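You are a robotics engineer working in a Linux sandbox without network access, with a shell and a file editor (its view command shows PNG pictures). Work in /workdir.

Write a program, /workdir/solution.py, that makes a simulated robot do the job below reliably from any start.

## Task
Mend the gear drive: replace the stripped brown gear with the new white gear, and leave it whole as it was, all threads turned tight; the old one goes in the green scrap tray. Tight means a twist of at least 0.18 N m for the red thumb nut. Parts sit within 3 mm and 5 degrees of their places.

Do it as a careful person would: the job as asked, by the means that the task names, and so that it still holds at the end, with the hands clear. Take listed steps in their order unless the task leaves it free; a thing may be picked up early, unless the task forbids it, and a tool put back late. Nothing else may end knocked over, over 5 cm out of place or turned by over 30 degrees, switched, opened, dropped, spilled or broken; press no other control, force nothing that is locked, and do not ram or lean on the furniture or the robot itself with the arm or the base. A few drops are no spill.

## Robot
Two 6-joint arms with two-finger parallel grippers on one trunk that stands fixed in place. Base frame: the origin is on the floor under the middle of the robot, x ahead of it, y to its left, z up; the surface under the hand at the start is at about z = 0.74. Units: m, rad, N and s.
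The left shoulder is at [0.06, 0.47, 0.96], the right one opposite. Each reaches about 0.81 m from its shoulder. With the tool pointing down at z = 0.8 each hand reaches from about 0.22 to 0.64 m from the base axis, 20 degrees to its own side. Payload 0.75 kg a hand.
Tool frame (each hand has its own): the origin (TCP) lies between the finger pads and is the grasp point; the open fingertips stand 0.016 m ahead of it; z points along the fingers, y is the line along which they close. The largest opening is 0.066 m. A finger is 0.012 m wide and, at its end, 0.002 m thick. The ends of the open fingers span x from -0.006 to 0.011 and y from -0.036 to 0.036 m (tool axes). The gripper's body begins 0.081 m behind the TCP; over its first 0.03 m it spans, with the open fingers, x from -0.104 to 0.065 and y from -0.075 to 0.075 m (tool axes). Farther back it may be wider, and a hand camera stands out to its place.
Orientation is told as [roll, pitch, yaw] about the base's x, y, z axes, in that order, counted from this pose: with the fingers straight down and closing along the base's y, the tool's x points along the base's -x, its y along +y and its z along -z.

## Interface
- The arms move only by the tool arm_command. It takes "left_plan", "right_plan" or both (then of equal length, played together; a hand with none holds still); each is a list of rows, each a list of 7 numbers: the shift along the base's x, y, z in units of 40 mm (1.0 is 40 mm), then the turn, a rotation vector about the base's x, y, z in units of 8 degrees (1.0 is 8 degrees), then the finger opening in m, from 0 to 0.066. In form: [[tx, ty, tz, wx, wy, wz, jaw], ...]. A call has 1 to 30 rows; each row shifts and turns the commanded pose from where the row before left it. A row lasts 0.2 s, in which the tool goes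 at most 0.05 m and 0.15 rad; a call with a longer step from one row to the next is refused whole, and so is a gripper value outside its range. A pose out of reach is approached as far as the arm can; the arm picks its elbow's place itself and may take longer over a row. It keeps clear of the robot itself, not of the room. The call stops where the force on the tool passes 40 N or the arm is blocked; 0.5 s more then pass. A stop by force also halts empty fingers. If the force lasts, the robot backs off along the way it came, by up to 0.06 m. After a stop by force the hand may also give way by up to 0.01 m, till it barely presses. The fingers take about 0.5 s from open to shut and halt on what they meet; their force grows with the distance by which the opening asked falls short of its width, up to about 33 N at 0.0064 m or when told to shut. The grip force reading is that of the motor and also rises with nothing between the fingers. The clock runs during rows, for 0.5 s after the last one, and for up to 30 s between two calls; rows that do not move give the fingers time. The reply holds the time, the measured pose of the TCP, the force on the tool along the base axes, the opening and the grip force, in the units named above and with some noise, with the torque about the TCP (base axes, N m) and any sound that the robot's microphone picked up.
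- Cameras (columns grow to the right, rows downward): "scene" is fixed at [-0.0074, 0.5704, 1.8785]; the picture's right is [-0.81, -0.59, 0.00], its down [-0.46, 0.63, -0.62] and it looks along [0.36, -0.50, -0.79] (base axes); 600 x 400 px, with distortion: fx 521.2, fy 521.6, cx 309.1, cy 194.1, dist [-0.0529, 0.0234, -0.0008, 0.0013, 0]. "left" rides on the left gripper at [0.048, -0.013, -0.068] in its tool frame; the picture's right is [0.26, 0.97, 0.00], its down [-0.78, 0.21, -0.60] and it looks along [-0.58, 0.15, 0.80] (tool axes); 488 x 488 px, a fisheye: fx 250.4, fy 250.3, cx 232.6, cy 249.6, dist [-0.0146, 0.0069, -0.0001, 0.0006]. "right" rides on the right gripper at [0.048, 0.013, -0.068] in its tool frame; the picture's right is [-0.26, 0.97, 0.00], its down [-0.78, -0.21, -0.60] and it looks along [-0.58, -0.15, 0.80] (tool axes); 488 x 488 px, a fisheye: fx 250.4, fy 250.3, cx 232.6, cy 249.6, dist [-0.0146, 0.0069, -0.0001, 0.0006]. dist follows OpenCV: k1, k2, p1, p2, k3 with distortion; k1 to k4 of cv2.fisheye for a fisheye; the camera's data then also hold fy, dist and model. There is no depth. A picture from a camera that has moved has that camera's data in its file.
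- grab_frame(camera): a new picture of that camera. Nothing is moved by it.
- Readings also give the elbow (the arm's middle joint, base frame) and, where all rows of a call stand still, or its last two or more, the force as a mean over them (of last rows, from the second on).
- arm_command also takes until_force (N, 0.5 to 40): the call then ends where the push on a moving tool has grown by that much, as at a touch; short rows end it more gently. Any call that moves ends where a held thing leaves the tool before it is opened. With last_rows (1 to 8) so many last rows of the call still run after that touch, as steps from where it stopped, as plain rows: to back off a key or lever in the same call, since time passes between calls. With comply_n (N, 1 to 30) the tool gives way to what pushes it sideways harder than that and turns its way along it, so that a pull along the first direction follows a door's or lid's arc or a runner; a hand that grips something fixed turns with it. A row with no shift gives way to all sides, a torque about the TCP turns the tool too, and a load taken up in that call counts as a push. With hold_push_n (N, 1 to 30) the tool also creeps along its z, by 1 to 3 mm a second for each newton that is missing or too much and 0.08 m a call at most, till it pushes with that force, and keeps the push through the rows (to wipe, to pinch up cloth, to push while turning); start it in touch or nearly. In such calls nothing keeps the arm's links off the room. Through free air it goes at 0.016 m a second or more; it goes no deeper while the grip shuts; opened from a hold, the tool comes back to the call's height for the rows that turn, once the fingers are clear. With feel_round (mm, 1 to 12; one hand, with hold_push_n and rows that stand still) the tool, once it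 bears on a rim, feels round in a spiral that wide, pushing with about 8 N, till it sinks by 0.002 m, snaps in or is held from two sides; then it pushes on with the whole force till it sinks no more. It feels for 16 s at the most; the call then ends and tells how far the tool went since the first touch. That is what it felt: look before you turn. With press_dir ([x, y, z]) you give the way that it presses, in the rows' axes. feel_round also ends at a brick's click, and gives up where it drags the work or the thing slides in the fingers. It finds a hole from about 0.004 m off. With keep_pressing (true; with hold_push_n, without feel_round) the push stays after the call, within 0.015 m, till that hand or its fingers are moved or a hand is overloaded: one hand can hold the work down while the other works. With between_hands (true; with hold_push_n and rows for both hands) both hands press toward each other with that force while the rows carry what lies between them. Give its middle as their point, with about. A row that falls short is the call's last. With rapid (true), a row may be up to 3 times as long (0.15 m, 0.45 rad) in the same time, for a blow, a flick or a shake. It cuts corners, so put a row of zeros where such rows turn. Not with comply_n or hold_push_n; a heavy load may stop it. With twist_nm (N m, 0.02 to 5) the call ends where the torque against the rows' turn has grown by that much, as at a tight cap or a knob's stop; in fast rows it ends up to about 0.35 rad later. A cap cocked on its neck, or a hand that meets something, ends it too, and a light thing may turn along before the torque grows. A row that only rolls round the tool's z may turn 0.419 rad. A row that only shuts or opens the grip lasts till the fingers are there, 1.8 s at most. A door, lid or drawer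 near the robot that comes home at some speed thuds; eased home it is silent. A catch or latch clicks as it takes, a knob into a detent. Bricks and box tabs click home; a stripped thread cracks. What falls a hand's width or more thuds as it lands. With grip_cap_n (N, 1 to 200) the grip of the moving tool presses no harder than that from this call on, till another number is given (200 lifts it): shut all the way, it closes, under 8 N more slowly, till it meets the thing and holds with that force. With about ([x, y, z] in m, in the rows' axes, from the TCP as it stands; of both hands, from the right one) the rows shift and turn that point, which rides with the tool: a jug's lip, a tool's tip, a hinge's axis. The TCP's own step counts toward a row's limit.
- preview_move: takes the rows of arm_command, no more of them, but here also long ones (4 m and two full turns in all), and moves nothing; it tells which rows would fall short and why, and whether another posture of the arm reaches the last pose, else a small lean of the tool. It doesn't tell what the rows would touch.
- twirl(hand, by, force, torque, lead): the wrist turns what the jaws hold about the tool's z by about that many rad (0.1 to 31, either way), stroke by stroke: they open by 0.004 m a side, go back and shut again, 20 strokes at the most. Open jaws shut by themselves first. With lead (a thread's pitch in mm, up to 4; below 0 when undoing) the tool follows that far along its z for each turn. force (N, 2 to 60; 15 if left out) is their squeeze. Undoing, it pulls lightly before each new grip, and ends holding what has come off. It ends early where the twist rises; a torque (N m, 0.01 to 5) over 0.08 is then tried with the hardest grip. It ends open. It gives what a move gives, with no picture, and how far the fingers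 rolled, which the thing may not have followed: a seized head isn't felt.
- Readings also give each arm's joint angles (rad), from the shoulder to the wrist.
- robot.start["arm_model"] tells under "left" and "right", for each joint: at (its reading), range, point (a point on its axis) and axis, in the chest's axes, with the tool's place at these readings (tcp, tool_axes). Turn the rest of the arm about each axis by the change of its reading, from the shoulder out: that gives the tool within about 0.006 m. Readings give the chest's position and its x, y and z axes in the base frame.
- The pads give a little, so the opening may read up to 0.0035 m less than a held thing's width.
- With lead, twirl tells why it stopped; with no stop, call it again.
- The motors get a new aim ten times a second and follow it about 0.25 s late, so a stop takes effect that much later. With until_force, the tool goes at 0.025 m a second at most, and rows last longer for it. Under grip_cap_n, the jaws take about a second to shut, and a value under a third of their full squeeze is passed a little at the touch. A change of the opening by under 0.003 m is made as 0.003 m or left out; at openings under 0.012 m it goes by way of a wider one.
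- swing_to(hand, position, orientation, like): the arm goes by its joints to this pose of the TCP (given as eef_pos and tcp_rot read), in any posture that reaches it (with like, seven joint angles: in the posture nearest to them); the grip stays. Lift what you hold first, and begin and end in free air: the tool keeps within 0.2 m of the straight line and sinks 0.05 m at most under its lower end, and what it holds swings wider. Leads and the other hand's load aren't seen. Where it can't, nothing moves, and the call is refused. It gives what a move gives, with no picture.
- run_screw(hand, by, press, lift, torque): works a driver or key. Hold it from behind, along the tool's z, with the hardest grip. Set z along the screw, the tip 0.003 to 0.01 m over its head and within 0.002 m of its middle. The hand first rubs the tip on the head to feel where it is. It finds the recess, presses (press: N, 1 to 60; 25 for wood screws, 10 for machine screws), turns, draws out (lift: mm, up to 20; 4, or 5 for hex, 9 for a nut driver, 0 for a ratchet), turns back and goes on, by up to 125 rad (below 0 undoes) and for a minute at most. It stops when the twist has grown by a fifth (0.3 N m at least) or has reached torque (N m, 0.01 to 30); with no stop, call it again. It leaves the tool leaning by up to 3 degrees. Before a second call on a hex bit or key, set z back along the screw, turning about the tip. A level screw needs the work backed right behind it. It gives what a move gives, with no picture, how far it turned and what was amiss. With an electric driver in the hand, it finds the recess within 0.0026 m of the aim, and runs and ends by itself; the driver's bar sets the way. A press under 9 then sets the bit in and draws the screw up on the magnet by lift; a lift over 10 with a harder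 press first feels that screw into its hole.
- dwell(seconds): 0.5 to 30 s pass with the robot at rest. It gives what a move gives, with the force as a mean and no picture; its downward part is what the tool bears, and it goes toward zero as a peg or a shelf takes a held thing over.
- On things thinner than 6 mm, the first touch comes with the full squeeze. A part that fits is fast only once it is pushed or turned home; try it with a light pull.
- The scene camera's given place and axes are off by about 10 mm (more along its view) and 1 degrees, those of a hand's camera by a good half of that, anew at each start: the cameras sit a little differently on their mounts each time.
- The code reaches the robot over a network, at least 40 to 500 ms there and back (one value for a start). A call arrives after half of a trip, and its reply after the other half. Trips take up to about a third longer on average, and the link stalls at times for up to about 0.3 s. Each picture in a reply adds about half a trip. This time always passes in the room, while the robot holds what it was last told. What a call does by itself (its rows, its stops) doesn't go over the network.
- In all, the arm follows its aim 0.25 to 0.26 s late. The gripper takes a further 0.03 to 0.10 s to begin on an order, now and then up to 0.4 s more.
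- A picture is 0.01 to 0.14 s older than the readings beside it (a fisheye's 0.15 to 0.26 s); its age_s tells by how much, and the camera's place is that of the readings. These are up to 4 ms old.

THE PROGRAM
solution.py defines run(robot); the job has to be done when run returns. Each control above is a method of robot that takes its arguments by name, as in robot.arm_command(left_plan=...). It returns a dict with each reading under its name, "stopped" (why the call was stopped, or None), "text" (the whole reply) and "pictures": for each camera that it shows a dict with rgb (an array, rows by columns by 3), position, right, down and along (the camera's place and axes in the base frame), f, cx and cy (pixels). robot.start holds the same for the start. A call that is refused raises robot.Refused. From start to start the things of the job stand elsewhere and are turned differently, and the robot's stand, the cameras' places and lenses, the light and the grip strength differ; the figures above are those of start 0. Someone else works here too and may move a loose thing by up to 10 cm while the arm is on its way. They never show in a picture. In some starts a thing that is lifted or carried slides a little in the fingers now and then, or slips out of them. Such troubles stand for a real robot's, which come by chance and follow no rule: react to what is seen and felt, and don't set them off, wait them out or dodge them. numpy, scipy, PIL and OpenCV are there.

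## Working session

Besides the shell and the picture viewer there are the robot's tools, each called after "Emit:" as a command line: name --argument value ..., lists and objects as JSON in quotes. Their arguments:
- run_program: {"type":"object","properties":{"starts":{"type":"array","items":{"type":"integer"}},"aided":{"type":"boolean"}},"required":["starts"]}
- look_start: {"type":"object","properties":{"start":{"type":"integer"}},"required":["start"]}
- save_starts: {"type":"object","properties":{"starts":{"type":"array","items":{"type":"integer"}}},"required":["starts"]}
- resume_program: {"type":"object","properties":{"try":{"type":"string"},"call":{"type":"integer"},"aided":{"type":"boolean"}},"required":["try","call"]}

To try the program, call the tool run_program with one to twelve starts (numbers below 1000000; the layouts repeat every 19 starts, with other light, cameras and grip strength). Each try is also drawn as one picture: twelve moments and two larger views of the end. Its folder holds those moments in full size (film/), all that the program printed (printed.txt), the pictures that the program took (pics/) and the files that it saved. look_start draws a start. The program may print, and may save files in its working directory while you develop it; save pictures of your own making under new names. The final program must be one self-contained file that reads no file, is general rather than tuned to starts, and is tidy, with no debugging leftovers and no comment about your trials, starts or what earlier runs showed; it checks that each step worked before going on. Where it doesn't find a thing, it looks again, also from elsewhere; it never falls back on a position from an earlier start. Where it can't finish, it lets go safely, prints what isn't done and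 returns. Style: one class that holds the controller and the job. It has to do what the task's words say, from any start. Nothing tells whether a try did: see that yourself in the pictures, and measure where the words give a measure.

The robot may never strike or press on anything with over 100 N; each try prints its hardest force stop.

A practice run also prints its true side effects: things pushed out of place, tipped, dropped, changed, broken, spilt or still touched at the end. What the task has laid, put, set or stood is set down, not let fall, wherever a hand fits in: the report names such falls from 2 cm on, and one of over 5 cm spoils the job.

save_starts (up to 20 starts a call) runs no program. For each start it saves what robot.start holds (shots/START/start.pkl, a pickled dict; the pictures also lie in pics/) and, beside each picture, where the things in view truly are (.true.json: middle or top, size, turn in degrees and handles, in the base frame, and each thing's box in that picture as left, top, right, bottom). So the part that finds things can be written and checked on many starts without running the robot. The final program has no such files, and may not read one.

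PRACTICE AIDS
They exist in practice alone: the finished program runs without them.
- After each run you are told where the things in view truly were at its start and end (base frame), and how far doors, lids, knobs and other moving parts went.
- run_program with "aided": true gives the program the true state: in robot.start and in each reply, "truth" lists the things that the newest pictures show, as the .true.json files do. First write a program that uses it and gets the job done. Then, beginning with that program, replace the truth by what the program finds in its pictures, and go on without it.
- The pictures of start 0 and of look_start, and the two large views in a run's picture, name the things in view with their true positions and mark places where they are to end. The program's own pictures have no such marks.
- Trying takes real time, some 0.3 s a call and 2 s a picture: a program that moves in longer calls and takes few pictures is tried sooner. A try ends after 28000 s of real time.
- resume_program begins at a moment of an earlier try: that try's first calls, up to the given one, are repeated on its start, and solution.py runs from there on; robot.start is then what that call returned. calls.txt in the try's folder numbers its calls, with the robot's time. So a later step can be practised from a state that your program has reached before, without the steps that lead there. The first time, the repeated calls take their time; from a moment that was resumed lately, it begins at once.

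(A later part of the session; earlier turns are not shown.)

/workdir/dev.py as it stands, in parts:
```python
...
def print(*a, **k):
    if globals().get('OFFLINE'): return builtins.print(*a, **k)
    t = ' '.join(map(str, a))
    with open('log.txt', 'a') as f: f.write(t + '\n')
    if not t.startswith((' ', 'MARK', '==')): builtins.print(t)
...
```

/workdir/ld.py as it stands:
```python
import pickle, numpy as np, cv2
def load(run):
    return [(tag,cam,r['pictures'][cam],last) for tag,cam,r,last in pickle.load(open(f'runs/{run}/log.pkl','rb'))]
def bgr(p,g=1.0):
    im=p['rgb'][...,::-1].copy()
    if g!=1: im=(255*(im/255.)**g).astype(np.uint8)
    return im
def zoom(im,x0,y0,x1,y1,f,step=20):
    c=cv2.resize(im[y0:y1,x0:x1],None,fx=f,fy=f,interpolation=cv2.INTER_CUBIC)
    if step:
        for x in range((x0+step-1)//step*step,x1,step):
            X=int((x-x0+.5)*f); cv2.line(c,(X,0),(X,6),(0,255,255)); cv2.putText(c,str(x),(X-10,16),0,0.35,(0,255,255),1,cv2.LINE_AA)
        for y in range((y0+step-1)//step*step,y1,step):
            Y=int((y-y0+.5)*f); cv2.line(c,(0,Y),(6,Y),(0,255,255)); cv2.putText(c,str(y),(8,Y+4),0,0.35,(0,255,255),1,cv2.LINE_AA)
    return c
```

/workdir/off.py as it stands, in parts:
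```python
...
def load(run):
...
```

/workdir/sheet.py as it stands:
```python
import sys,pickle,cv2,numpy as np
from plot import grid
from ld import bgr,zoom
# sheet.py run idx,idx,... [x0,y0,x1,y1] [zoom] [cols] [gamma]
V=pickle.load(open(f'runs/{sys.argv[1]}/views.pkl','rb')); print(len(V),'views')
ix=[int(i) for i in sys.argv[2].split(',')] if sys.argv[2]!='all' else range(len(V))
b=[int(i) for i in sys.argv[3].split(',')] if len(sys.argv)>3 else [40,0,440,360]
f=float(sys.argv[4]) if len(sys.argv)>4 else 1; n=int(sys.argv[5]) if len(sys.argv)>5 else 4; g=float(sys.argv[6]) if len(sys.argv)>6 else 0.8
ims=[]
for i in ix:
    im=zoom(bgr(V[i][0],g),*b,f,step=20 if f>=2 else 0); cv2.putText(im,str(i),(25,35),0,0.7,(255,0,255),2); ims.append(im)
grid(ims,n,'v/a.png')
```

Emit:
run_program --starts '[19,20,21,22,23,31]' --aided true

```text
start 19: the program ran to its end; ended at 406 s after 220 calls; force stops 0; side effects: drive nut on the floor; picture: runs/019_start19/film.png
truly, at the start (base frame, m): new white gear middle [0.363, 0.094, 0.756], turned 178.0 degrees; black output gear middle [0.424, -0.059, 0.787], turned -90.0 degrees; blue bridge middle [0.424, -0.04, 0.791], turned -90.0 degrees; red thumb nut middle [0.424, -0.059, 0.821], turned -90.0 degrees; stripped brown gear middle [0.424, -0.021, 0.786], turned -90.0 degrees; scrap tray top [0.526, 0.101, 0.744], turned 134.0 degrees; green scrap tray middle [0.526, 0.101, 0.752], turned 134.0 degrees; dark grey sock middle [0.502, 0.255, 0.744], its own corners (two of the hem, then the upper outer ends) [[0.363, 0.3, 0.745], [0.491, 0.19, 0.745], [0.654, 0.254, 0.746], [0.63, 0.306, 0.747]], the middle of its top edge [0.474, 0.262, 0.741], 100% lying open; red magnet coil middle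 [0.469, -0.195, 0.766], turned 90.0 degrees; dark grey sock middle [0.502, 0.365, 0.744], its own corners (two of the hem, then the upper outer ends) [[0.363, 0.41, 0.745], [0.491, 0.3, 0.745], [0.654, 0.364, 0.746], [0.63, 0.416, 0.747]], the middle of its top edge [0.474, 0.372, 0.741], 100% lying open; base servo middle [0.469, -0.3, 0.763], turned -90.0 degrees; shoulder servo middle [0.569, -0.25, 0.766], turned -90.0 degrees
truly, at the end (base frame, m): new white gear middle [0.267, -0.041, 0.756], turned 148.0 degrees; black output gear middle [0.394, -0.166, 0.757], turned -91.0 degrees; blue bridge middle [0.356, -0.006, 0.761], turned -78.0 degrees; stripped brown gear middle [0.532, 0.105, 0.76], turned -60.0 degrees; scrap tray top [0.526, 0.101, 0.744], turned 134.0 degrees; brass thumb nut middle [0.449, -0.405, 0.748], turned 90.0 degrees; brass thumb nut middle [0.449, -0.47, 0.748], turned 90.0 degrees; base servo middle [0.469, -0.3, 0.763], turned -90.0 degrees; dark grey sock middle [0.502, 0.365, 0.744], its own corners (two of the hem, then the upper outer ends) [[0.363, 0.41, 0.745], [0.491, 0.3, 0.745], [0.654, 0.364, 0.746], [0.63, 0.416, 0.747]], the middle of its top edge [0.474, 0.372, 0.741], 100% lying open; red magnet coil middle [0.469, -0.195, 0.766], turned 90.0 degrees; purple screen cloth middle [0.461, 0.576, 0.74], its own corners [[0.338, 0.702, 0.741], [0.334, 0.463, 0.742], [0.575, 0.456, 0.741], [0.58, 0.694, 0.741]], 100% lying open; yellow link middle [0.449, -0.616, 0.758], turned -90.0 degrees; dark grey sock middle [0.502, 0.255, 0.744], its own corners (two of the hem, then the upper outer ends) [[0.363, 0.3, 0.745], [0.491, 0.19, 0.745], [0.654, 0.254, 0.746], [0.63, 0.306, 0.747]], the middle of its top edge [0.474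, 0.262, 0.741], 100% lying open; grey turntable middle [0.569, -0.335, 0.75], turned -90.0 degrees; shoulder servo middle [0.569, -0.25, 0.766], turned -90.0 degrees; green scrap tray middle [0.526, 0.101, 0.752], turned 134.0 degrees
DROP nut at [ 0.393 -0.065  0.857] share 0.4 tilt 40
Mishap: the red thumb nut left the fingers.
FAILED nut the red thumb nut was not found
DROP bridge at [ 0.352 -0.049  0.85 ] share 0.7 tilt 49
Mishap: the blue bridge left the fingers.
OK bridge 274.6
DROP black at [ 0.409 -0.151  0.814] share 0.7 tilt 30
Mishap: the black gear left the fingers.
OK black 313.6
DROP brown at [0.524 0.09  0.812] share 1.0 tilt 43
Mishap: the brown gear left the fingers.
OK brown 357.8
DROP white at [ 0.248 -0.049  0.815] share 1.0 tilt 35
Mishap: the white gear left the fingers.
OK white 400.1

start 20: the program ran to its end; ended at 1001 s after 542 calls; force stops 0; side effects: none; picture: runs/019_start20/film.png
truly, at the start (base frame, m): new white gear middle [0.347, 0.169, 0.756], turned -142.0 degrees; black output gear middle [0.424, -0.009, 0.787], turned -90.0 degrees; blue bridge middle [0.424, 0.01, 0.791], turned -90.0 degrees; red thumb nut middle [0.424, -0.009, 0.821], turned -90.0 degrees; stripped brown gear middle [0.424, 0.029, 0.786], turned -90.0 degrees; scrap tray top [0.556, 0.12, 0.744], turned -115.0 degrees; red magnet coil middle [0.469, -0.145, 0.766], turned 90.0 degrees; dark grey sock middle [0.502, 0.305, 0.744], its own corners (two of the hem, then the upper outer ends) [[0.363, 0.35, 0.745], [0.491, 0.24, 0.745], [0.654, 0.304, 0.746], [0.63, 0.356, 0.747]], the middle of its top edge [0.474, 0.312, 0.741], 100% lying open; dark grey sock middle [0.502, 0.415, 0.744], its own corners (two of the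 hem, then the upper outer ends) [[0.363, 0.46, 0.745], [0.491, 0.35, 0.745], [0.654, 0.414, 0.746], [0.63, 0.466, 0.747]], the middle of its top edge [0.474, 0.422, 0.741], 100% lying open; base servo middle [0.469, -0.25, 0.763], turned -90.0 degrees; shoulder servo middle [0.569, -0.2, 0.766], turned -90.0 degrees; green scrap tray middle [0.556, 0.12, 0.752], turned -115.0 degrees; brass thumb nut middle [0.449, -0.355, 0.748], turned 90.0 degrees; grey turntable middle [0.569, -0.285, 0.75], turned -90.0 degrees; purple screen cloth middle [0.461, 0.626, 0.74], its own corners [[0.338, 0.752, 0.741], [0.334, 0.513, 0.742], [0.575, 0.506, 0.741], [0.58, 0.744, 0.741]], 100% lying open; brass thumb nut middle [0.449, -0.42, 0.748], turned 90.0 degrees
truly, at the end (base frame, m): new white gear middle [0.306, 0.077, 0.756], turned -152.0 degrees; black output gear middle [0.333, -0.083, 0.757], turned 104.0 degrees; blue bridge middle [0.419, 0.086, 0.755], turned -155.0 degrees; red thumb nut middle [0.283, -0.036, 0.748], turned 177.0 degrees; stripped brown gear middle [0.424, 0.029, 0.786], turned -85.0 degrees; scrap tray top [0.556, 0.12, 0.744], turned -115.0 degrees; brass thumb nut middle [0.449, -0.42, 0.748], turned 90.0 degrees; brass thumb nut middle [0.449, -0.355, 0.748], turned 90.0 degrees; base servo middle [0.469, -0.25, 0.763], turned -90.0 degrees; dark grey sock middle [0.502, 0.415, 0.744], its own corners (two of the hem, then the upper outer ends) [[0.363, 0.46, 0.745], [0.491, 0.35, 0.745], [0.654, 0.414, 0.746], [0.63, 0.466, 0.747]], the middle of its top edge [0.474, 0.422, 0.741], 100% lying open; yellow link middle [0.449, -0.566, 0.758], turned -90.0 degrees; dark grey sock middle [0.502, 0.305, 0.744], its own corners (two of the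 hem, then the upper outer ends) [[0.363, 0.35, 0.745], [0.491, 0.24, 0.745], [0.654, 0.304, 0.746], [0.63, 0.356, 0.747]], the middle of its top edge [0.474, 0.312, 0.741], 100% lying open; grey turntable middle [0.569, -0.285, 0.75], turned -90.0 degrees; red magnet coil middle [0.469, -0.145, 0.766], turned 90.0 degrees; shoulder servo middle [0.569, -0.2, 0.766], turned -90.0 degrees; green scrap tray middle [0.556, 0.12, 0.752], turned -115.0 degrees
hap: the fingers can't get at the blue bridge.
Mishap: the fingers can't get at the blue bridge.
Mishap: the fingers can't get at the blue bridge.
Mishap: the fingers can't get at the blue bridge.
Mishap: the fingers can't get at the blue bridge.
Mishap: the fingers can't get at the blue bridge.
Mishap: the fingers can't get at the blue bridge.
Mishap: the fingers can't get at the blue bridge.
Mishap: the fingers can't get at the blue bridge.
Mishap: the fingers can't get at the blue bridge.
Mishap: the fingers can't get at the blue bridge.
Mishap: the fingers can't get at the blue bridge.
Mishap: the fingers can't get at the blue bridge.
Mishap: the fingers can't get at the blue bridge.
Mishap: the fingers can't get at the blue bridge.
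Mishap: the fingers can't get at the blue bridge.
Mishap: the fingers can't get at the blue bridge.
Mishap: the fingers can't get at the blue bridge.
Mishap: the fingers can't get at the blue bridge.
FAILED bridge the blue bridge would not go where it belongs
DROP black at [ 0.334 -0.095  0.83 ] share 1.0 tilt 40
Mishap: the black gear left the fingers.
Mishap: the hand is held off its place.
OK black 675.4
Mishap: the fingers can't get at the brown gear.
Mishap: the fingers can't get at the brown gear.
Mishap: the fingers can't get at the brown gear.
Mishap: the fingers can't get at the brown gear.
Mishap: the fingers can't get at the brown gear.
Mishap: the fingers can't get at the brown gear.
Mishap: the fingers can't get at the brown gear.
Mishap: the fingers can't get at the brown gear.
Mishap: the fingers can't get at the brown gear.
Mishap: the fingers can't get at the brown gear.
Mishap: the fingers can't get at the brown gear.
Mishap: the fingers can't get at the brown gear.
Mishap: the fingers can't get at the brown gear.
Mishap: the fingers can't get at the brown gear.
Mishap: the fingers can't get at the brown gear.
Mishap: the fingers can't get at the brown gear.
Mishap: the fingers can't get at the brown gear.
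Mishap: the fingers can't get at the brown gear.
Mishap: the fingers can't get at the brown gear.
Mishap: the fingers can't get at the brown gear.
Mishap: the fingers can't get at the brown gear.
Mishap: the fingers can't get at the brown gear.
Mishap: the fingers can't get at the brown gear.
Mishap: the fingers can't get at the brown gear.
FAILED brown the brown gear would not go where it belongs
DROP white at [0.308 0.074 0.812] share 0.7 tilt 46
Mishap: the white gear left the fingers.
OK white 995.5

start 21: the program ran to its end; ended at 505 s after 241 calls; force stops 0; side effects: none; picture: runs/019_start21/film.png
truly, at the start (base frame, m): new white gear middle [0.309, 0.074, 0.756], turned 18.0 degrees; black output gear middle [0.424, -0.059, 0.787], turned -90.0 degrees; blue bridge middle [0.424, -0.04, 0.791], turned -90.0 degrees; red thumb nut middle [0.424, -0.059, 0.821], turned -90.0 degrees; stripped brown gear middle [0.424, -0.021, 0.786], turned -90.0 degrees; scrap tray top [0.606, 0.029, 0.744], turned -77.0 degrees; red magnet coil middle [0.469, -0.195, 0.766], turned 90.0 degrees; dark grey sock middle [0.502, 0.255, 0.744], its own corners (two of the hem, then the upper outer ends) [[0.363, 0.3, 0.745], [0.491, 0.19, 0.745], [0.654, 0.254, 0.746], [0.63, 0.306, 0.747]], the middle of its top edge [0.474, 0.262, 0.741], 100% lying open; base servo middle [0.469, -0.3, 0.763], turned -90.0 degrees; shoulder servo middle [0.569, -0.25, 0.766], turned -90.0 degrees; dark grey sock middle [0.502, 0.365, 0.744], its own corners (two of the hem, then the upper outer ends) [[0.363, 0.41, 0.745], [0.491, 0.3, 0.745], [0.654, 0.364, 0.746], [0.63, 0.416, 0.747]], the middle of its top edge [0.474, 0.372, 0.741], 100% lying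 open; green scrap tray middle [0.606, 0.029, 0.752], turned -77.0 degrees; brass thumb nut middle [0.449, -0.405, 0.748], turned 90.0 degrees; grey turntable middle [0.569, -0.335, 0.75], turned -90.0 degrees; brass thumb nut middle [0.449, -0.47, 0.748], turned 90.0 degrees
truly, at the end (base frame, m): new white gear middle [0.284, -0.007, 0.756], turned 7.0 degrees; black output gear middle [0.323, -0.16, 0.757], turned -91.0 degrees; blue bridge middle [0.375, 0.013, 0.763], turned 33.0 degrees; red thumb nut middle [0.333, -0.068, 0.748], turned -122.0 degrees; stripped brown gear middle [0.596, 0.032, 0.76], turned -110.0 degrees; scrap tray top [0.606, 0.029, 0.744], turned -77.0 degrees; brass thumb nut middle [0.449, -0.405, 0.748], turned 90.0 degrees; brass thumb nut middle [0.449, -0.47, 0.748], turned 90.0 degrees; base servo middle [0.469, -0.3, 0.763], turned -90.0 degrees; dark grey sock middle [0.502, 0.365, 0.744], its own corners (two of the hem, then the upper outer ends) [[0.363, 0.41, 0.745], [0.491, 0.3, 0.745], [0.654, 0.364, 0.746], [0.63, 0.416, 0.747]], the middle of its top edge [0.474, 0.372, 0.741], 100% lying open; red magnet coil middle [0.469, -0.195, 0.766], turned 90.0 degrees; purple screen cloth middle [0.461, 0.576, 0.74], its own corners [[0.338, 0.702, 0.741], [0.334, 0.463, 0.742], [0.575, 0.456, 0.741], [0.58, 0.694, 0.741]], 100% lying open; dark grey sock middle [0.502, 0.255, 0.744], its own corners (two of the hem, then the upper outer ends) [[0.363, 0.3, 0.745], [0.491, 0.19, 0.745], [0.654, 0.254, 0.746], [0.63, 0.306, 0.747]], the middle of its top edge [0.474, 0.262, 0.741], 100% lying open; yellow link middle [0.449, -0.616, 0.758], turned -90.0 degrees; grey turntable middle [0.569, -0.335, 0.75], turned -90.0 degrees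; shoulder servo middle [0.569, -0.25, 0.766], turned -90.0 degrees
DROP nut at [ 0.341 -0.058  0.83 ] share 1.0 tilt 42
Mishap: the red thumb nut left the fingers.
OK nut 264.4
DROP bridge at [ 0.296 -0.011  0.844] share 1.0 tilt 49
Mishap: the blue bridge left the fingers.
OK bridge 316.1
DROP black at [ 0.34  -0.144  0.84 ] share 1.0 tilt 33
Mishap: the black gear left the fingers.
OK black 367.1
DROP brown at [0.536 0.021 0.821] share 0.7 tilt 27
Mishap: the brown gear left the fingers.
OK brown 448.9
DROP white at [ 0.277 -0.014  0.843] share 0.7 tilt 45
Mishap: the white gear left the fingers.
OK white 498.1

start 22: the program ran to its end; ended at 577 s after 318 calls; force stops 1, the hardest at 40 N; side effects: none; picture: runs/019_start22/film.png
truly, at the start (base frame, m): new white gear middle [0.308, 0.011, 0.756], turned -119.0 degrees; black output gear middle [0.424, -0.059, 0.787], turned -90.0 degrees; blue bridge middle [0.424, -0.04, 0.791], turned -90.0 degrees; red thumb nut middle [0.424, -0.059, 0.821], turned -90.0 degrees; stripped brown gear middle [0.424, -0.021, 0.786], turned -90.0 degrees; scrap tray top [0.423, 0.106, 0.744], turned 82.0 degrees; green scrap tray middle [0.423, 0.106, 0.752], turned 82.0 degrees; red magnet coil middle [0.469, -0.195, 0.766], turned 90.0 degrees; dark grey sock middle [0.502, 0.255, 0.744], its own corners (two of the hem, then the upper outer ends) [[0.363, 0.3, 0.745], [0.491, 0.19, 0.745], [0.654, 0.254, 0.746], [0.63, 0.306, 0.747]], the middle of its top edge [0.474, 0.262, 0.741], 100% lying open; base servo middle [0.469, -0.3, 0.763], turned -90.0 degrees; shoulder servo middle [0.569, -0.25, 0.766], turned -90.0 degrees; dark grey sock middle [0.502, 0.365, 0.744], its own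 corners (two of the hem, then the upper outer ends) [[0.363, 0.41, 0.745], [0.491, 0.3, 0.745], [0.654, 0.364, 0.746], [0.63, 0.416, 0.747]], the middle of its top edge [0.474, 0.372, 0.741], 100% lying open; brass thumb nut middle [0.449, -0.405, 0.748], turned 90.0 degrees
truly, at the end (base frame, m): new white gear middle [0.233, -0.007, 0.756], turned -132.0 degrees; black output gear middle [0.404, -0.159, 0.765], turned -55.0 degrees; blue bridge middle [0.408, -0.119, 0.761], turned 133.0 degrees; red thumb nut middle [0.285, -0.071, 0.748], turned -63.0 degrees; stripped brown gear middle [0.425, 0.108, 0.76], turned 56.0 degrees; scrap tray top [0.423, 0.108, 0.744], turned 82.0 degrees; brass thumb nut middle [0.449, -0.405, 0.748], turned 90.0 degrees; brass thumb nut middle [0.449, -0.47, 0.748], turned 90.0 degrees; base servo middle [0.469, -0.3, 0.763], turned -90.0 degrees; red magnet coil middle [0.469, -0.195, 0.766], turned 90.0 degrees; yellow link middle [0.449, -0.616, 0.758], turned -90.0 degrees; dark grey sock middle [0.502, 0.255, 0.744], its own corners (two of the hem, then the upper outer ends) [[0.363, 0.3, 0.745], [0.491, 0.19, 0.745], [0.654, 0.254, 0.746], [0.63, 0.306, 0.747]], the middle of its top edge [0.474, 0.262, 0.741], 100% lying open; grey turntable middle [0.569, -0.335, 0.75], turned -90.0 degrees; shoulder servo middle [0.569, -0.25, 0.766], turned -90.0 degrees; green scrap tray middle [0.423, 0.108, 0.752], turned 82.0 degrees
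DROP nut at [ 0.338 -0.061  0.789] share 1.0 tilt 33
Mishap: the red thumb nut left the fingers.
OK nut 224.8
DROP bridge at [ 0.36  -0.085  0.839] share 0.8 tilt 41
Mishap: the blue bridge left the fingers.
Mishap: the fingers met something over the blue bridge.
OK bridge 293.9
DROP black at [ 0.377 -0.116  0.853] share 0.6 tilt 43
Mishap: the black gear left the fingers.
FAILED black the black gear was not found
DROP brown at [0.426 0.039 0.827] share 0.5 tilt 45
Mishap: the brown gear left the fingers.
Mishap: the brown gear is not where it was expected.
Mishap: the fingers can't get at the brown gear.
OK brown 525.3
DROP white at [ 0.241 -0.02   0.806] share 0.9 tilt 38
Mishap: the white gear left the fingers.
OK white 570.9

start 23: the program ran to its end; ended at 363 s after 198 calls; force stops 0; side effects: none; picture: runs/019_start23/film.png
truly, at the start (base frame, m): new white gear middle [0.293, -0.082, 0.756], turned -46.0 degrees; black output gear middle [0.424, -0.109, 0.787], turned -90.0 degrees; blue bridge middle [0.424, -0.09, 0.791], turned -90.0 degrees; red thumb nut middle [0.424, -0.109, 0.821], turned -90.0 degrees; stripped brown gear middle [0.424, -0.071, 0.786], turned -90.0 degrees; scrap tray top [0.603, -0.027, 0.744], turned -112.0 degrees; red magnet coil middle [0.469, -0.245, 0.766], turned 90.0 degrees; base servo middle [0.469, -0.35, 0.763], turned -90.0 degrees; dark grey sock middle [0.502, 0.206, 0.744], its own corners (two of the hem, then the upper outer ends) [[0.363, 0.25, 0.745], [0.491, 0.14, 0.745], [0.654, 0.205, 0.746], [0.63, 0.256, 0.747]], the middle of its top edge [0.474, 0.212, 0.741], 100% lying open; shoulder servo middle [0.569, -0.3, 0.766], turned -90.0 degrees; green scrap tray middle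 [0.603, -0.027, 0.752], turned -112.0 degrees; brass thumb nut middle [0.449, -0.455, 0.748], turned 90.0 degrees; dark grey sock middle [0.502, 0.316, 0.744], its own corners (two of the hem, then the upper outer ends) [[0.363, 0.36, 0.745], [0.491, 0.25, 0.745], [0.654, 0.315, 0.746], [0.63, 0.366, 0.747]], the middle of its top edge [0.474, 0.322, 0.741], 100% lying open; grey turntable middle [0.569, -0.385, 0.75], turned -90.0 degrees; brass thumb nut middle [0.449, -0.52, 0.748], turned 90.0 degrees
truly, at the end (base frame, m): new white gear middle [0.254, -0.009, 0.756], turned -45.0 degrees; black output gear middle [0.381, -0.249, 0.757], turned -105.0 degrees; blue bridge middle [0.358, 0.071, 0.761], turned -99.0 degrees; red thumb nut middle [0.343, -0.153, 0.748], turned -72.0 degrees; stripped brown gear middle [0.591, -0.028, 0.76], turned -120.0 degrees; scrap tray top [0.603, -0.027, 0.744], turned -112.0 degrees; brass thumb nut middle [0.449, -0.455, 0.748], turned 90.0 degrees; base servo middle [0.469, -0.35, 0.763], turned -90.0 degrees; brass thumb nut middle [0.449, -0.52, 0.748], turned 90.0 degrees; red magnet coil middle [0.469, -0.245, 0.766], turned 90.0 degrees; purple screen cloth middle [0.461, 0.526, 0.74], its own corners [[0.338, 0.652, 0.741], [0.334, 0.413, 0.742], [0.575, 0.406, 0.741], [0.579, 0.645, 0.741]], 100% lying open; dark grey sock middle [0.502, 0.316, 0.744], its own corners (two of the hem, then the upper outer ends) [[0.363, 0.36, 0.745], [0.491, 0.25, 0.745], [0.654, 0.315, 0.746], [0.63, 0.366, 0.747]], the middle of its top edge [0.474, 0.322, 0.741], 100% lying open; grey turntable middle [0.569, -0.385, 0.75], turned -90.0 degrees; shoulder servo middle [0.569, -0.3, 0.766], turned -90.0 degrees; dark grey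 sock middle [0.502, 0.206, 0.744], its own corners (two of the hem, then the upper outer ends) [[0.363, 0.25, 0.745], [0.491, 0.14, 0.745], [0.654, 0.205, 0.746], [0.63, 0.256, 0.747]], the middle of its top edge [0.474, 0.212, 0.741], 100% lying open; yellow link middle [0.449, -0.666, 0.758], turned -90.0 degrees
DROP nut at [ 0.347 -0.142  0.84 ] share 0.9 tilt 37
Mishap: the red thumb nut left the fingers.
OK nut 185.9
DROP bridge at [0.332 0.009 0.843] share 1.0 tilt 46
Mishap: the blue bridge left the fingers.
OK bridge 232.2
DROP black at [ 0.397 -0.239  0.804] share 1.0 tilt 35
Mishap: the black gear left the fingers.
OK black 278.1
DROP brown at [ 0.586 -0.032  0.798] share 1.0 tilt 0
Mishap: the brown gear left the fingers.
OK brown 317.3
DROP white at [ 0.269 -0.004  0.816] share 1.0 tilt 37
Mishap: the white gear left the fingers.
OK white 356.3

start 31: the program ran to its end; ended at 595 s after 310 calls; force stops 0; side effects: none; picture: runs/019_start31/film.png
truly, at the start (base frame, m): new white gear middle [0.338, 0.193, 0.756], turned -167.0 degrees; black output gear middle [0.424, 0.041, 0.787], turned -90.0 degrees; blue bridge middle [0.424, 0.06, 0.791], turned -90.0 degrees; red thumb nut middle [0.424, 0.041, 0.821], turned -90.0 degrees; stripped brown gear middle [0.424, 0.079, 0.786], turned -90.0 degrees; scrap tray top [0.576, 0.141, 0.744], turned -94.0 degrees; red magnet coil middle [0.469, -0.095, 0.766], turned 90.0 degrees; base servo middle [0.469, -0.2, 0.763], turned -90.0 degrees; dark grey sock middle [0.502, 0.355, 0.744], its own corners (two of the hem, then the upper outer ends) [[0.363, 0.4, 0.745], [0.491, 0.29, 0.745], [0.654, 0.354, 0.746], [0.63, 0.406, 0.747]], the middle of its top edge [0.474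, 0.362, 0.741], 100% lying open; dark grey sock middle [0.502, 0.465, 0.744], its own corners (two of the hem, then the upper outer ends) [[0.363, 0.51, 0.745], [0.491, 0.4, 0.745], [0.654, 0.464, 0.746], [0.63, 0.516, 0.747]], the middle of its top edge [0.474, 0.472, 0.741], 100% lying open; shoulder servo middle [0.569, -0.15, 0.766], turned -90.0 degrees; green scrap tray middle [0.576, 0.141, 0.752], turned -94.0 degrees; brass thumb nut middle [0.449, -0.305, 0.748], turned 90.0 degrees
truly, at the end (base frame, m): new white gear middle [0.332, 0.254, 0.756], turned -88.0 degrees; black output gear middle [0.452, 0.272, 0.756], turned -166.0 degrees; blue bridge middle [0.308, 0.085, 0.761], turned -37.0 degrees; red thumb nut middle [0.319, 0.017, 0.748], turned -75.0 degrees; stripped brown gear middle [0.555, 0.131, 0.76], turned -39.0 degrees; scrap tray top [0.576, 0.141, 0.744], turned -94.0 degrees; brass thumb nut middle [0.449, -0.37, 0.748], turned 90.0 degrees; yellow link middle [0.449, -0.516, 0.758], turned -90.0 degrees; brass thumb nut middle [0.449, -0.305, 0.748], turned 90.0 degrees; dark grey sock middle [0.502, 0.355, 0.744], its own corners (two of the hem, then the upper outer ends) [[0.363, 0.4, 0.745], [0.491, 0.29, 0.745], [0.654, 0.354, 0.746], [0.63, 0.406, 0.747]], the middle of its top edge [0.474, 0.362, 0.741], 100% lying open; dark grey sock middle [0.502, 0.465, 0.744], its own corners (two of the hem, then the upper outer ends) [[0.363, 0.51, 0.745], [0.491, 0.4, 0.745], [0.654, 0.464, 0.746], [0.63, 0.516, 0.747]], the middle of its top edge [0.474, 0.472, 0.741], 100% lying open; base servo middle [0.469, -0.2, 0.763], turned -90.0 degrees; grey turntable middle [0.569, -0.235, 0.75], turned -90.0 degrees; purple screen cloth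 middle [0.461, 0.676, 0.74], its own corners [[0.338, 0.802, 0.741], [0.334, 0.563, 0.742], [0.575, 0.556, 0.741], [0.58, 0.794, 0.741]], 100% lying open; red magnet coil middle [0.469, -0.095, 0.766], turned 90.0 degrees; shoulder servo middle [0.569, -0.15, 0.766], turned -90.0 degrees
DROP nut at [0.373 0.044 0.816] share 0.6 tilt 32
Mishap: the red thumb nut left the fingers.
OK nut 199.5
DROP bridge at [0.302 0.106 0.838] share 1.0 tilt 29
Mishap: the blue bridge left the fingers.
OK bridge 240.2
DROP black at [0.426 0.111 0.877] share 0.4 tilt 38
Mishap: the black gear left the fingers.
FAILED black the black gear was not found
DROP brown at [0.565 0.15  0.837] share 1.0 tilt 43
Mishap: the brown gear left the fingers.
OK brown 427.3
DROP white at [0.416 0.212 0.815] share 1.0 tilt 45
Mishap: the white gear left the fingers.
FAILED white the white gear was not found
```

```bash
cd /workdir && for s in 20 21 22 23 31; do echo "#### $s"; grep -E "^DROP|^OK|^FAILED|^Mishap|plan|aim|merit [01]" runs/019_start$s/log.txt | awk '/merit [01]/{m=$0; sub(/.*merit /,"",m); split(m,a," "); if(a[1]>best){best=a[1]; bl=$0}; next} {if(bl!=""){print bl; bl="";best=0}; print}' | cut -c1-150 | sed -n '/^DROP/,$p' | uniq | awk '{k=substr($0,1,22); c[k]++; if(c[k]<=5) print}' | head -60; done > v/o.txt; sed -n '/#### 21/,/#### 23/p' v/o.txt
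```

```text
#### 21
DROP nut at [ 0.341 -0.058  0.83 ] share 1.0 tilt 42
Mishap: the red thumb nut left the fingers.
   = nut mid [ 0.3517 -0.0695  0.7501] tilt 90 iou 0.79 share 0.54 merit 1.33 T [0.352, -0.071, 0.753] -126.0 90
  plan nut->table 0.9s ('right', (0, 0, 0.0095), 'z', array([ 0.05,  0.07, -1.  ]), 'y', array([0.57, 0.82, 0.08]), 0.478)
  aim table [ 0.3346 -0.0749  0.7447] tilt 46 z [ 0.34 -0.59 -0.73] grip [ 2.6 -0.  10.3] pitch 89.4
   = nut mid [ 0.332  -0.0677  0.7465] tilt 0 iou 0.84 share 0.78 merit 1.73 T [0.333, -0.068, 0.748] -122.0 0
OK nut 264.4
  plan bridge->table 1.2s ('right', (0, 0, 0.04), 'z', array([ 0.,  0., -1.]), 'y', array([1.  , 0.02, 0.  ]), 0.563)
  aim table [ 0.2925 -0.0125  0.7379] tilt 0 z [-0. -0. -1.] grip [3.  0.  3.5] pitch -0.2
DROP bridge at [ 0.296 -0.011  0.844] share 1.0 tilt 49
Mishap: the blue bridge left the fingers.
   = bridge mid [0.3733 0.013  0.7602] tilt 0 iou 0.86 share 0.70 merit 1.67 T [0.375, 0.013, 0.763] 33.0 1
OK bridge 316.1
  plan black->table 0.5s ('right', (0, 0, 0.031), 'z', array([ 0.,  0., -1.]), 'y', array([-0.72,  0.69,  0.  ]), 0.555)
  aim table [ 0.335  -0.145   0.7379] tilt 0 z [ 0. -0. -1.] grip [2.8 0.  9. ] pitch -0.0
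DROP black at [ 0.34  -0.144  0.84 ] share 1.0 tilt 33
Mishap: the black gear left the fingers.
   = black mid [ 0.3228 -0.1602  0.7559] tilt 0 iou 0.89 share 0.61 merit 1.61 T [0.323, -0.16, 0.757] -91.0 0
OK black 367.1
  plan brown->tray 1.6s ('left', (0, 0, 0.02), 'z', array([ 0.3 , -0.5 , -0.81]), 'y', array([0.86, 0.52, 0.  ]), 0.491)
  aim tray [0.5916 0.035  0.742 ] tilt 0 z [ 0.41 -0.41 -0.81] grip [2.7 0.  9.7] pitch 35.4
DROP brown at [0.536 0.021 0.821] share 0.7 tilt 27
Mishap: the brown gear left the fingers.
   = brown mid [0.5167 0.0452 0.7549] tilt 0 iou 0.90 share 0.62 merit 1.63 T [0.519, 0.045, 0.756] -110.0 0
  plan brown->tray 0.4s ('left', (0, 0, 0.02), 'z', array([ 0.34, -0.34, -0.88]), 'y', array([0.71, 0.71, 0.  ]), 0.526)
  aim tray [0.5931 0.0336 0.743 ] tilt 7 z [ 0.41 -0.41 -0.81] grip [3.1 0.  9.4] pitch 28.5
  aim tray [0.5955 0.0315 0.743 ] tilt 7 z [ 0.41 -0.41 -0.81] grip [3.1 0.  9.4] pitch 28.5
OK brown 448.9
  plan white->table 0.7s ('left', (0, 0, 0.02), 'z', array([-0., -0., -1.]), 'y', array([ 0.86,  0.5 , -0.  ]), 0.47)
  aim table [ 0.2575 -0.045   0.7382] tilt 0 z [ 0. -0. -1.] grip [3.7 0.  7.8] pitch 0.1
DROP white at [ 0.277 -0.014  0.843] share 0.7 tilt 45
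Mishap: the white gear left the fingers.
   = white mid [ 0.2822 -0.0068  0.7546] tilt 0 iou 0.94 share 0.62 merit 1.68 T [0.284, -0.007, 0.756] 7.0 0
OK white 498.1
#### 22
DROP nut at [ 0.338 -0.061  0.789] share 1.0 tilt 33
Mishap: the red thumb nut left the fingers.
   = nut mid [ 0.2876 -0.0746  0.7474] tilt 0 iou 0.84 share 0.80 merit 1.76 T [0.285, -0.071, 0.748] -63.0 0
OK nut 224.8
  plan bridge->table 0.5s ('right', (0, 0, 0.04), 'z', array([ 0.,  0., -1.]), 'y', array([ 1., -0.,  0.]), 0.561)
  aim table [ 0.3425 -0.1025  0.739 ] tilt 0 z [-0.  0. -1.] grip [4.5 0.  3.9] pitch 0.1
DROP bridge at [ 0.36  -0.085  0.839] share 0.8 tilt 41
Mishap: the blue bridge left the fingers.
   = bridge mid [ 0.4079 -0.1242  0.7564] tilt 19 iou 0.91 share 0.73 merit 1.49 T [0.4, -0.127, 0.761] 133.0 0
  plan bridge->table 0.3s ('right', (0, 0, 0.04), 'z', array([ 0.23,  0.21, -0.95]), 'y', array([-0.7 , -0.64, -0.32]), 0.42)
Mishap: the fingers met something over the blue bridge.
   = bridge mid [ 0.4093 -0.1231  0.7608] tilt 0 iou 0.87 share 0.76 merit 1.73 T [0.407, -0.119, 0.761] 133.0 0
OK bridge 293.9
  plan black->table 0.7s ('right', (0, 0, 0.031), 'z', array([ 0.,  0., -1.]), 'y', array([-0.71,  0.71,  0.  ]), 0.553)
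  aim table [ 0.3375 -0.165   0.739 ] tilt 0 z [-0.  0. -1.] grip [ 3.6  0.  10.6] pitch 0.1
DROP black at [ 0.377 -0.116  0.853] share 0.6 tilt 43
Mishap: the black gear left the fingers.
   = black mid [ 0.5734 -0.2539  0.764 ] tilt 106 iou 0.73 share 0.26 merit 0.98 T [0.404, -0.159, 0.765] -55.0 120
FAILED black the black gear was not found
  plan brown->tray 0.6s ('left', (0, 0, 0.02), 'z', array([ 0.17, -0.3 , -0.94]), 'y', array([0.87, 0.5 , 0.  ]), 0.549)
  aim tray [0.4264 0.1016 0.7433] tilt 0 z [ 0.24 -0.24 -0.94] grip [2.4 0.  8.1] pitch 19.9
DROP brown at [0.426 0.039 0.827] share 0.5 tilt 45
Mishap: the brown gear left the fingers.
   = brown mid [0.4363 0.0363 0.7559] tilt 0 iou 0.81 share 0.38 merit 1.30 T [0.43, 0.039, 0.77] -67.0 42
  plan brown->tray 0.2s ('left', (0, 0, 0.028), 'z', array([ 0. , -0.1, -1. ]), 'y', array([ 1., -0.,  0.]), 0.561)
Mishap: the brown gear is not where it was expected.
   = brown mid [0.4347 0.0405 0.7551] tilt 170 iou 0.88 share 0.41 merit 1.27 T [0.43, 0.039, 0.77] -67.0 42
  plan brown->tray 0.1s None
  plan brown->table 0.1s None
Mishap: the fingers can't get at the brown gear.
   = brown mid [0.4333 0.0346 0.7694] tilt 43 iou 0.94 share 0.64 merit 1.59 T [0.43, 0.039, 0.77] -67.0 42
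  plan brown->tray 0.4s ('left', (0, 0, 0.02), 'z', array([ 0.17,  0.  , -0.99]), 'y', array([0.99, 0.02, 0.17]), 0.557)
  aim tray [0.4264 0.1016 0.7433] tilt 0 z [ 0.48  0.48 -0.74] grip [ 3.3 -0.  11.7] pitch 42.5
  aim tray [0.4269 0.1036 0.743 ] tilt 0 z [ 0.48  0.48 -0.74] grip [ 3.3 -0.  11.7] pitch 42.5
OK brown 525.3
  plan white->table 0.8s ('left', (0, 0, 0.02), 'z', array([ 0.,  0., -1.]), 'y', array([0.87, 0.5 , 0.  ]), 0.53)
  aim table [ 0.2325 -0.02    0.739 ] tilt 0 z [-0. -0. -1.] grip [ 2.6  0.  10. ] pitch 0.0
DROP white at [ 0.241 -0.02   0.806] share 0.9 tilt 38
Mishap: the white gear left the fingers.
   = white mid [ 0.2361 -0.0111  0.7555] tilt 0 iou 0.93 share 0.61 merit 1.65 T [0.233, -0.007, 0.756] -132.0 0
OK white 570.9
#### 23
```

```bash
cd /workdir && grep -n -A45 "^DROP bridge" runs/019_start22/log.txt | cut -c1-150 | grep -v "settle" | head -44; grep -n -A30 "^DROP black" runs/019_start22/log.txt | cut -c1-150 | grep "fit" | head -4;  python - <<'E'
from off import *
for run in ('019_start22','019_start31','019_start20'):
    print(run,[(i,m.reply['time_s']) for i,(m,v) in enumerate(load(run))][10:75])
E
```

```text
132:DROP bridge at [ 0.36  -0.085  0.839] share 0.8 tilt 41
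133-Mishap: the blue bridge left the fingers.
134-   open t 260.8 right [-65.8 -42.7  69.7]  F [-3.1, -4.8, 0.8] Mz -0.01 g 0.0454 0.1 
135-    fit 65 v29 bridge n=133 share=0.51 [-1.   0.9  0.2  0.1  0.7 -0.2]
136-    fit 66 v30 bridge n=129 share=0.46 [ 0.2  0.9 -0.3  1.5  0.3 -0. ]
137-   = bridge mid [ 0.4063 -0.1265  0.7613] tilt 161 iou 0.86 share 0.49 merit 1.24 T [0.4, -0.127, 0.761] 133.0 0
138-    fit 67 v29 bridge n=142 share=0.46 [ 0.8 -2.7 -0.7 -1.9 -1.9  0.1]
139-    fit 68 v30 bridge n=132 share=0.43 [-0.1 -0.3 -0.2 -0.2  0.3 -0.1]
140-   = bridge mid [ 0.4059 -0.1283  0.7669] tilt 157 iou 0.86 share 0.44 merit 1.11 T [0.4, -0.127, 0.761] 133.0 0
141-    fit 69 v29 bridge n=118 share=0.56 [ 0.6  3.  -1.7  1.6 -3.2  1.8]
142-    fit 70 v30 bridge n=130 share=0.48 [ 1.2 -0.9 -0.9 -0.9 -0.1 -0.3]
143-   = bridge mid [ 0.4073 -0.1271  0.7643] tilt 25 iou 0.86 share 0.52 merit 1.07 T [0.4, -0.127, 0.761] 133.0 0
144-    fit 71 v29 bridge n=126 share=0.80 [ 0.3  0.7 -0.1 -0.7 -1.4  0.3]
145-    fit 72 v30 bridge n=114 share=0.66 [ 0.8  0.1 -0.9  0.6 -0.  -0.1]
146-   = bridge mid [ 0.4079 -0.1242  0.7564] tilt 19 iou 0.91 share 0.73 merit 1.49 T [0.4, -0.127, 0.761] 133.0 0
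147-    fit 73 v29 bridge n=142 share=0.19 [ 3.3 -0.5  0.   0.   0.   0.5]
148-    fit 74 v30 bridge n=142 share=0.17 [ 0.1 -0.3  0.   0.   0.   0.1]
149-   = bridge mid [ 0.4153 -0.1189  0.7609] tilt 0 iou 0.42 share 0.18 merit 0.71 T [0.4, -0.127, 0.761] 133.0 0
150-    fit 75 v29 bridge n=147 share=0.55 [-1.  -0.8 -0.5  2.8 -0.2 -0.4]
151-    fit 76 v30 bridge n=114 share=0.41 [ 0.7 -0.2 -0.9 -0.5  0.1 -0.1]
152-   = bridge mid [ 0.4069 -0.1271  0.7645] tilt 25 iou 0.85 share 0.48 merit 1.06 T [0.4, -0.127, 0.761] 133.0 0
153-    fit 77 v29 bridge n=120 share=0.67 [ 2.   1.2  1.1  4.2 -3.4  0.2]
154-    fit 78 v30 bridge n=122 share=0.71 [0.4 0.3 0.  1.2 0.7 0. ]
155-   = bridge mid [ 0.4107 -0.1265  0.7537] tilt 18 iou 0.89 share 0.69 merit 1.30 T [0.4, -0.127, 0.761] 133.0 0
156-    fit 79 v29 bridge n=142 share=0.17 [-0.9  6.   0.  -0.   0.  -1.2]
157-    fit 80 v30 bridge n=142 share=0.20 [ 0.1 -0.1  0.  -0.   0.   0.1]
158-   = bridge mid [ 0.4121 -0.1224  0.7609] tilt 0 iou 0.56 share 0.18 merit 0.85 T [0.4, -0.127, 0.761] 133.0 0
159-    fit 81 v29 bridge n=141 share=0.49 [ 0.9  2.  -0.3  2.2 -2.5 -0.7]
160-    fit 82 v30 bridge n=137 share=0.40 [-0.2  0.1 -0.1 -0.1  0.3  0.1]
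161-   = bridge mid [ 0.4064 -0.1299  0.7689] tilt 155 iou 0.86 share 0.44 merit 1.09 T [0.4, -0.127, 0.761] 133.0 0
162-  plan bridge->table 0.3s ('right', (0, 0, 0.04), 'z', array([ 0.23,  0.21, -0.95]), 'y', array([-0.7 , -0.64, -0.32]), 0.42)
163-    fit 83 v31 bridge n=84 share=0.63 [-0.1  1.3  1.1  0.8  1.   0.1]
164-   = bridge mid [ 0.4082 -0.1254  0.7574] tilt 19 iou 0.90 share 0.63  T [0.4, -0.127, 0.761] 133.0 0
165-    fit 84 v32 bridge n=85 share=0.56 [-0.5 -1.1 -0.4 -2.  -3.4  0.6]
166-   = bridge mid [ 0.4093 -0.1238  0.7576] tilt 16 iou 0.91 share 0.56  T [0.402, -0.124, 0.761] 133.0 0
167-   STOP t 283.4 stopped in row 3 (right hand): the force on the tool passed its limit at 40 N (the readings are from after the
168-Mishap: the fingers met something over the blue bridge.
169-    fit 85 v34 bridge n=120 share=0.51 [ 0.5  1.3  0.3  0.  -0.7 -1.5]
170-    fit 86 v35 bridge n=124 share=0.50 [ 0.4  1.1  0.1  1.4  0.2 -0. ]
171-   = bridge mid [ 0.412  -0.1187  0.7634] tilt 159 iou 0.87 share 0.50 merit 1.20 T [0.407, -0.119, 0.761] 133.0 0
172-    fit 87 v34 bridge n=118 share=0.43 [-0.2  0.1 -0.1  0.6 -0.3  2. ]
173-    fit 88 v35 bridge n=116 share=0.47 [ 0.1 -0.8 -0.1 -0.9  0.4 -0.2]
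174-   = bridge mid [ 0.4139 -0.1192  0.7614] tilt 153 iou 0.86 share 0.45 merit 0.88 T [0.407, -0.119, 0.761] 133.0 0
175-    fit 89 v34 bridge n=126 share=0.70 [-1.3 -1.3 -0.9 -7.1  1.5 -0. ]
209-    fit 105 v38 black n=118 share=0.22 [ 2.1 -5.6 -0.   0.  -0.  -0.1]
210-    fit 106 v39 black n=119 share=0.16 [ 0.5  0.3  0.1 -0.   0.   0. ]
212-    fit 107 v38 black n=128 share=0.38 [-1.7 -0.1  0.4 -6.9 -1.4 -0. ]
213-    fit 108 v39 black n=128 share=0.36 [-1.2  0.5  0.5 -0.2  0.4 -0. ]
019_start22 [(10, 42.5), (11, 45.4), (12, 48.0), (13, 56.1), (14, 58.5), (15, 66.5), (16, 75.0), (17, 77.4), (18, 88.9), (19, 205.6), (20, 208.3), (21, 210.7), (22, 214.1), (23, 216.5), (24, 219.8), (25, 222.4), (26, 224.8), (27, 231.4), (28, 265.8), (29, 268.2), (30, 270.6), (31, 275.8), (32, 279.4), (33, 289.3), (34, 291.5), (35, 293.9), (36, 299.6), (37, 328.2), (38, 330.9), (39, 333.2), (40, 337.5), (41, 339.9), (42, 344.4), (43, 346.8), (44, 351.1), (45, 353.9), (46, 356.3), (47, 360.6), (48, 363.0), (49, 367.6), (50, 370.0), (51, 374.8), (52, 378.6), (53, 381.1), (54, 384.8), (55, 388.2), (56, 395.4), (57, 398.9), (58, 403.3), (59, 406.7), (60, 416.9), (61, 446.5), (62, 449.2), (63, 451.8), (64, 457.2), (65, 460.9), (66, 462.6), (67, 468.7), (68, 471.1), (69, 473.8), (70, 477.6), (71, 480.4), (72, 483.1), (73, 488.1), (74, 490.5)]
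019_start31 [(10, 43.4), (11, 46.4), (12, 56.4), (13, 59.0), (14, 61.7), (15, 64.9), (16, 69.7), (17, 72.1), (18, 79.0), (19, 194.2), (20, 197.1), (21, 199.5), (22, 205.3), (23, 235.5), (24, 237.7), (25, 240.2), (26, 247.0), (27, 276.2), (28, 278.9), (29, 282.4), (30, 290.8), (31, 293.4), (32, 297.6), (33, 300.0), (34, 308.0), (35, 311.2), (36, 313.7), (37, 317.9), (38, 321.6), (39, 324.0), (40, 328.4), (41, 331.7), (42, 339.7), (43, 342.4), (44, 345.1), (45, 349.3), (46, 351.8), (47, 355.7), (48, 358.6), (49, 361.2), (50, 365.4), (51, 367.8), (52, 370.9), (53, 374.6), (54, 378.4), (55, 380.9), (56, 391.3), (57, 422.1), (58, 424.7), (59, 427.3), (60, 433.8), (61, 437.7), (62, 465.3), (63, 468.1), (64, 471.4), (65, 476.5), (66, 479.7), (67, 484.1), (68, 487.0), (69, 490.3), (70, 495.4), (71, 498.6), (72, 503.6), (73, 511.6), (74, 514.0)]
019_start20 [(10, 49.0), (11, 52.3), (12, 62.8), (13, 65.8), (14, 68.9), (15, 72.7), (16, 77.2), (17, 80.1), (18, 92.8), (19, 216.7), (20, 226.3), (21, 229.2), (22, 238.1), (23, 240.9), (24, 244.4), (25, 247.5), (26, 250.5), (27, 263.8), (28, 294.0), (29, 296.6), (30, 299.7), (31, 304.9), (32, 307.6), (33, 310.6), (34, 315.9), (35, 318.5), (36, 321.6), (37, 326.9), (38, 329.6), (39, 332.6), (40, 337.9), (41, 340.6), (42, 343.6), (43, 348.9), (44, 351.5), (45, 354.5), (46, 359.7), (47, 362.4), (48, 365.4), (49, 370.7), (50, 373.5), (51, 376.5), (52, 381.7), (53, 384.3), (54, 387.4), (55, 392.5), (56, 395.2), (57, 398.2), (58, 403.5), (59, 406.1), (60, 409.2), (61, 414.4), (62, 417.1), (63, 420.1), (64, 424.2), (65, 427.4), (66, 430.5), (67, 435.9), (68, 438.5), (69, 441.6), (70, 446.9), (71, 449.6), (72, 452.6), (73, 457.8), (74, 460.4)]
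```

```bash
cd /workdir && python sheet.py 019_start22 28,29,30,37,38,39 60,20,420,380 1 6 && cp v/a.png v/a1.png && python sheet.py 019_start31 27,28,29,62,63,64 60,20,420,380 1 6 && cp v/a.png v/a2.png && python sheet.py 019_start20 28,29,30,19,20,21 60,20,420,380 1 6 && python -c "
import cv2,numpy as np
cv2.imwrite('v/a.png',np.vstack([cv2.imread(f'v/{n}.png') for n in ('a1','a2','a')]))"
```

```text
85 views
93 views
183 views
```

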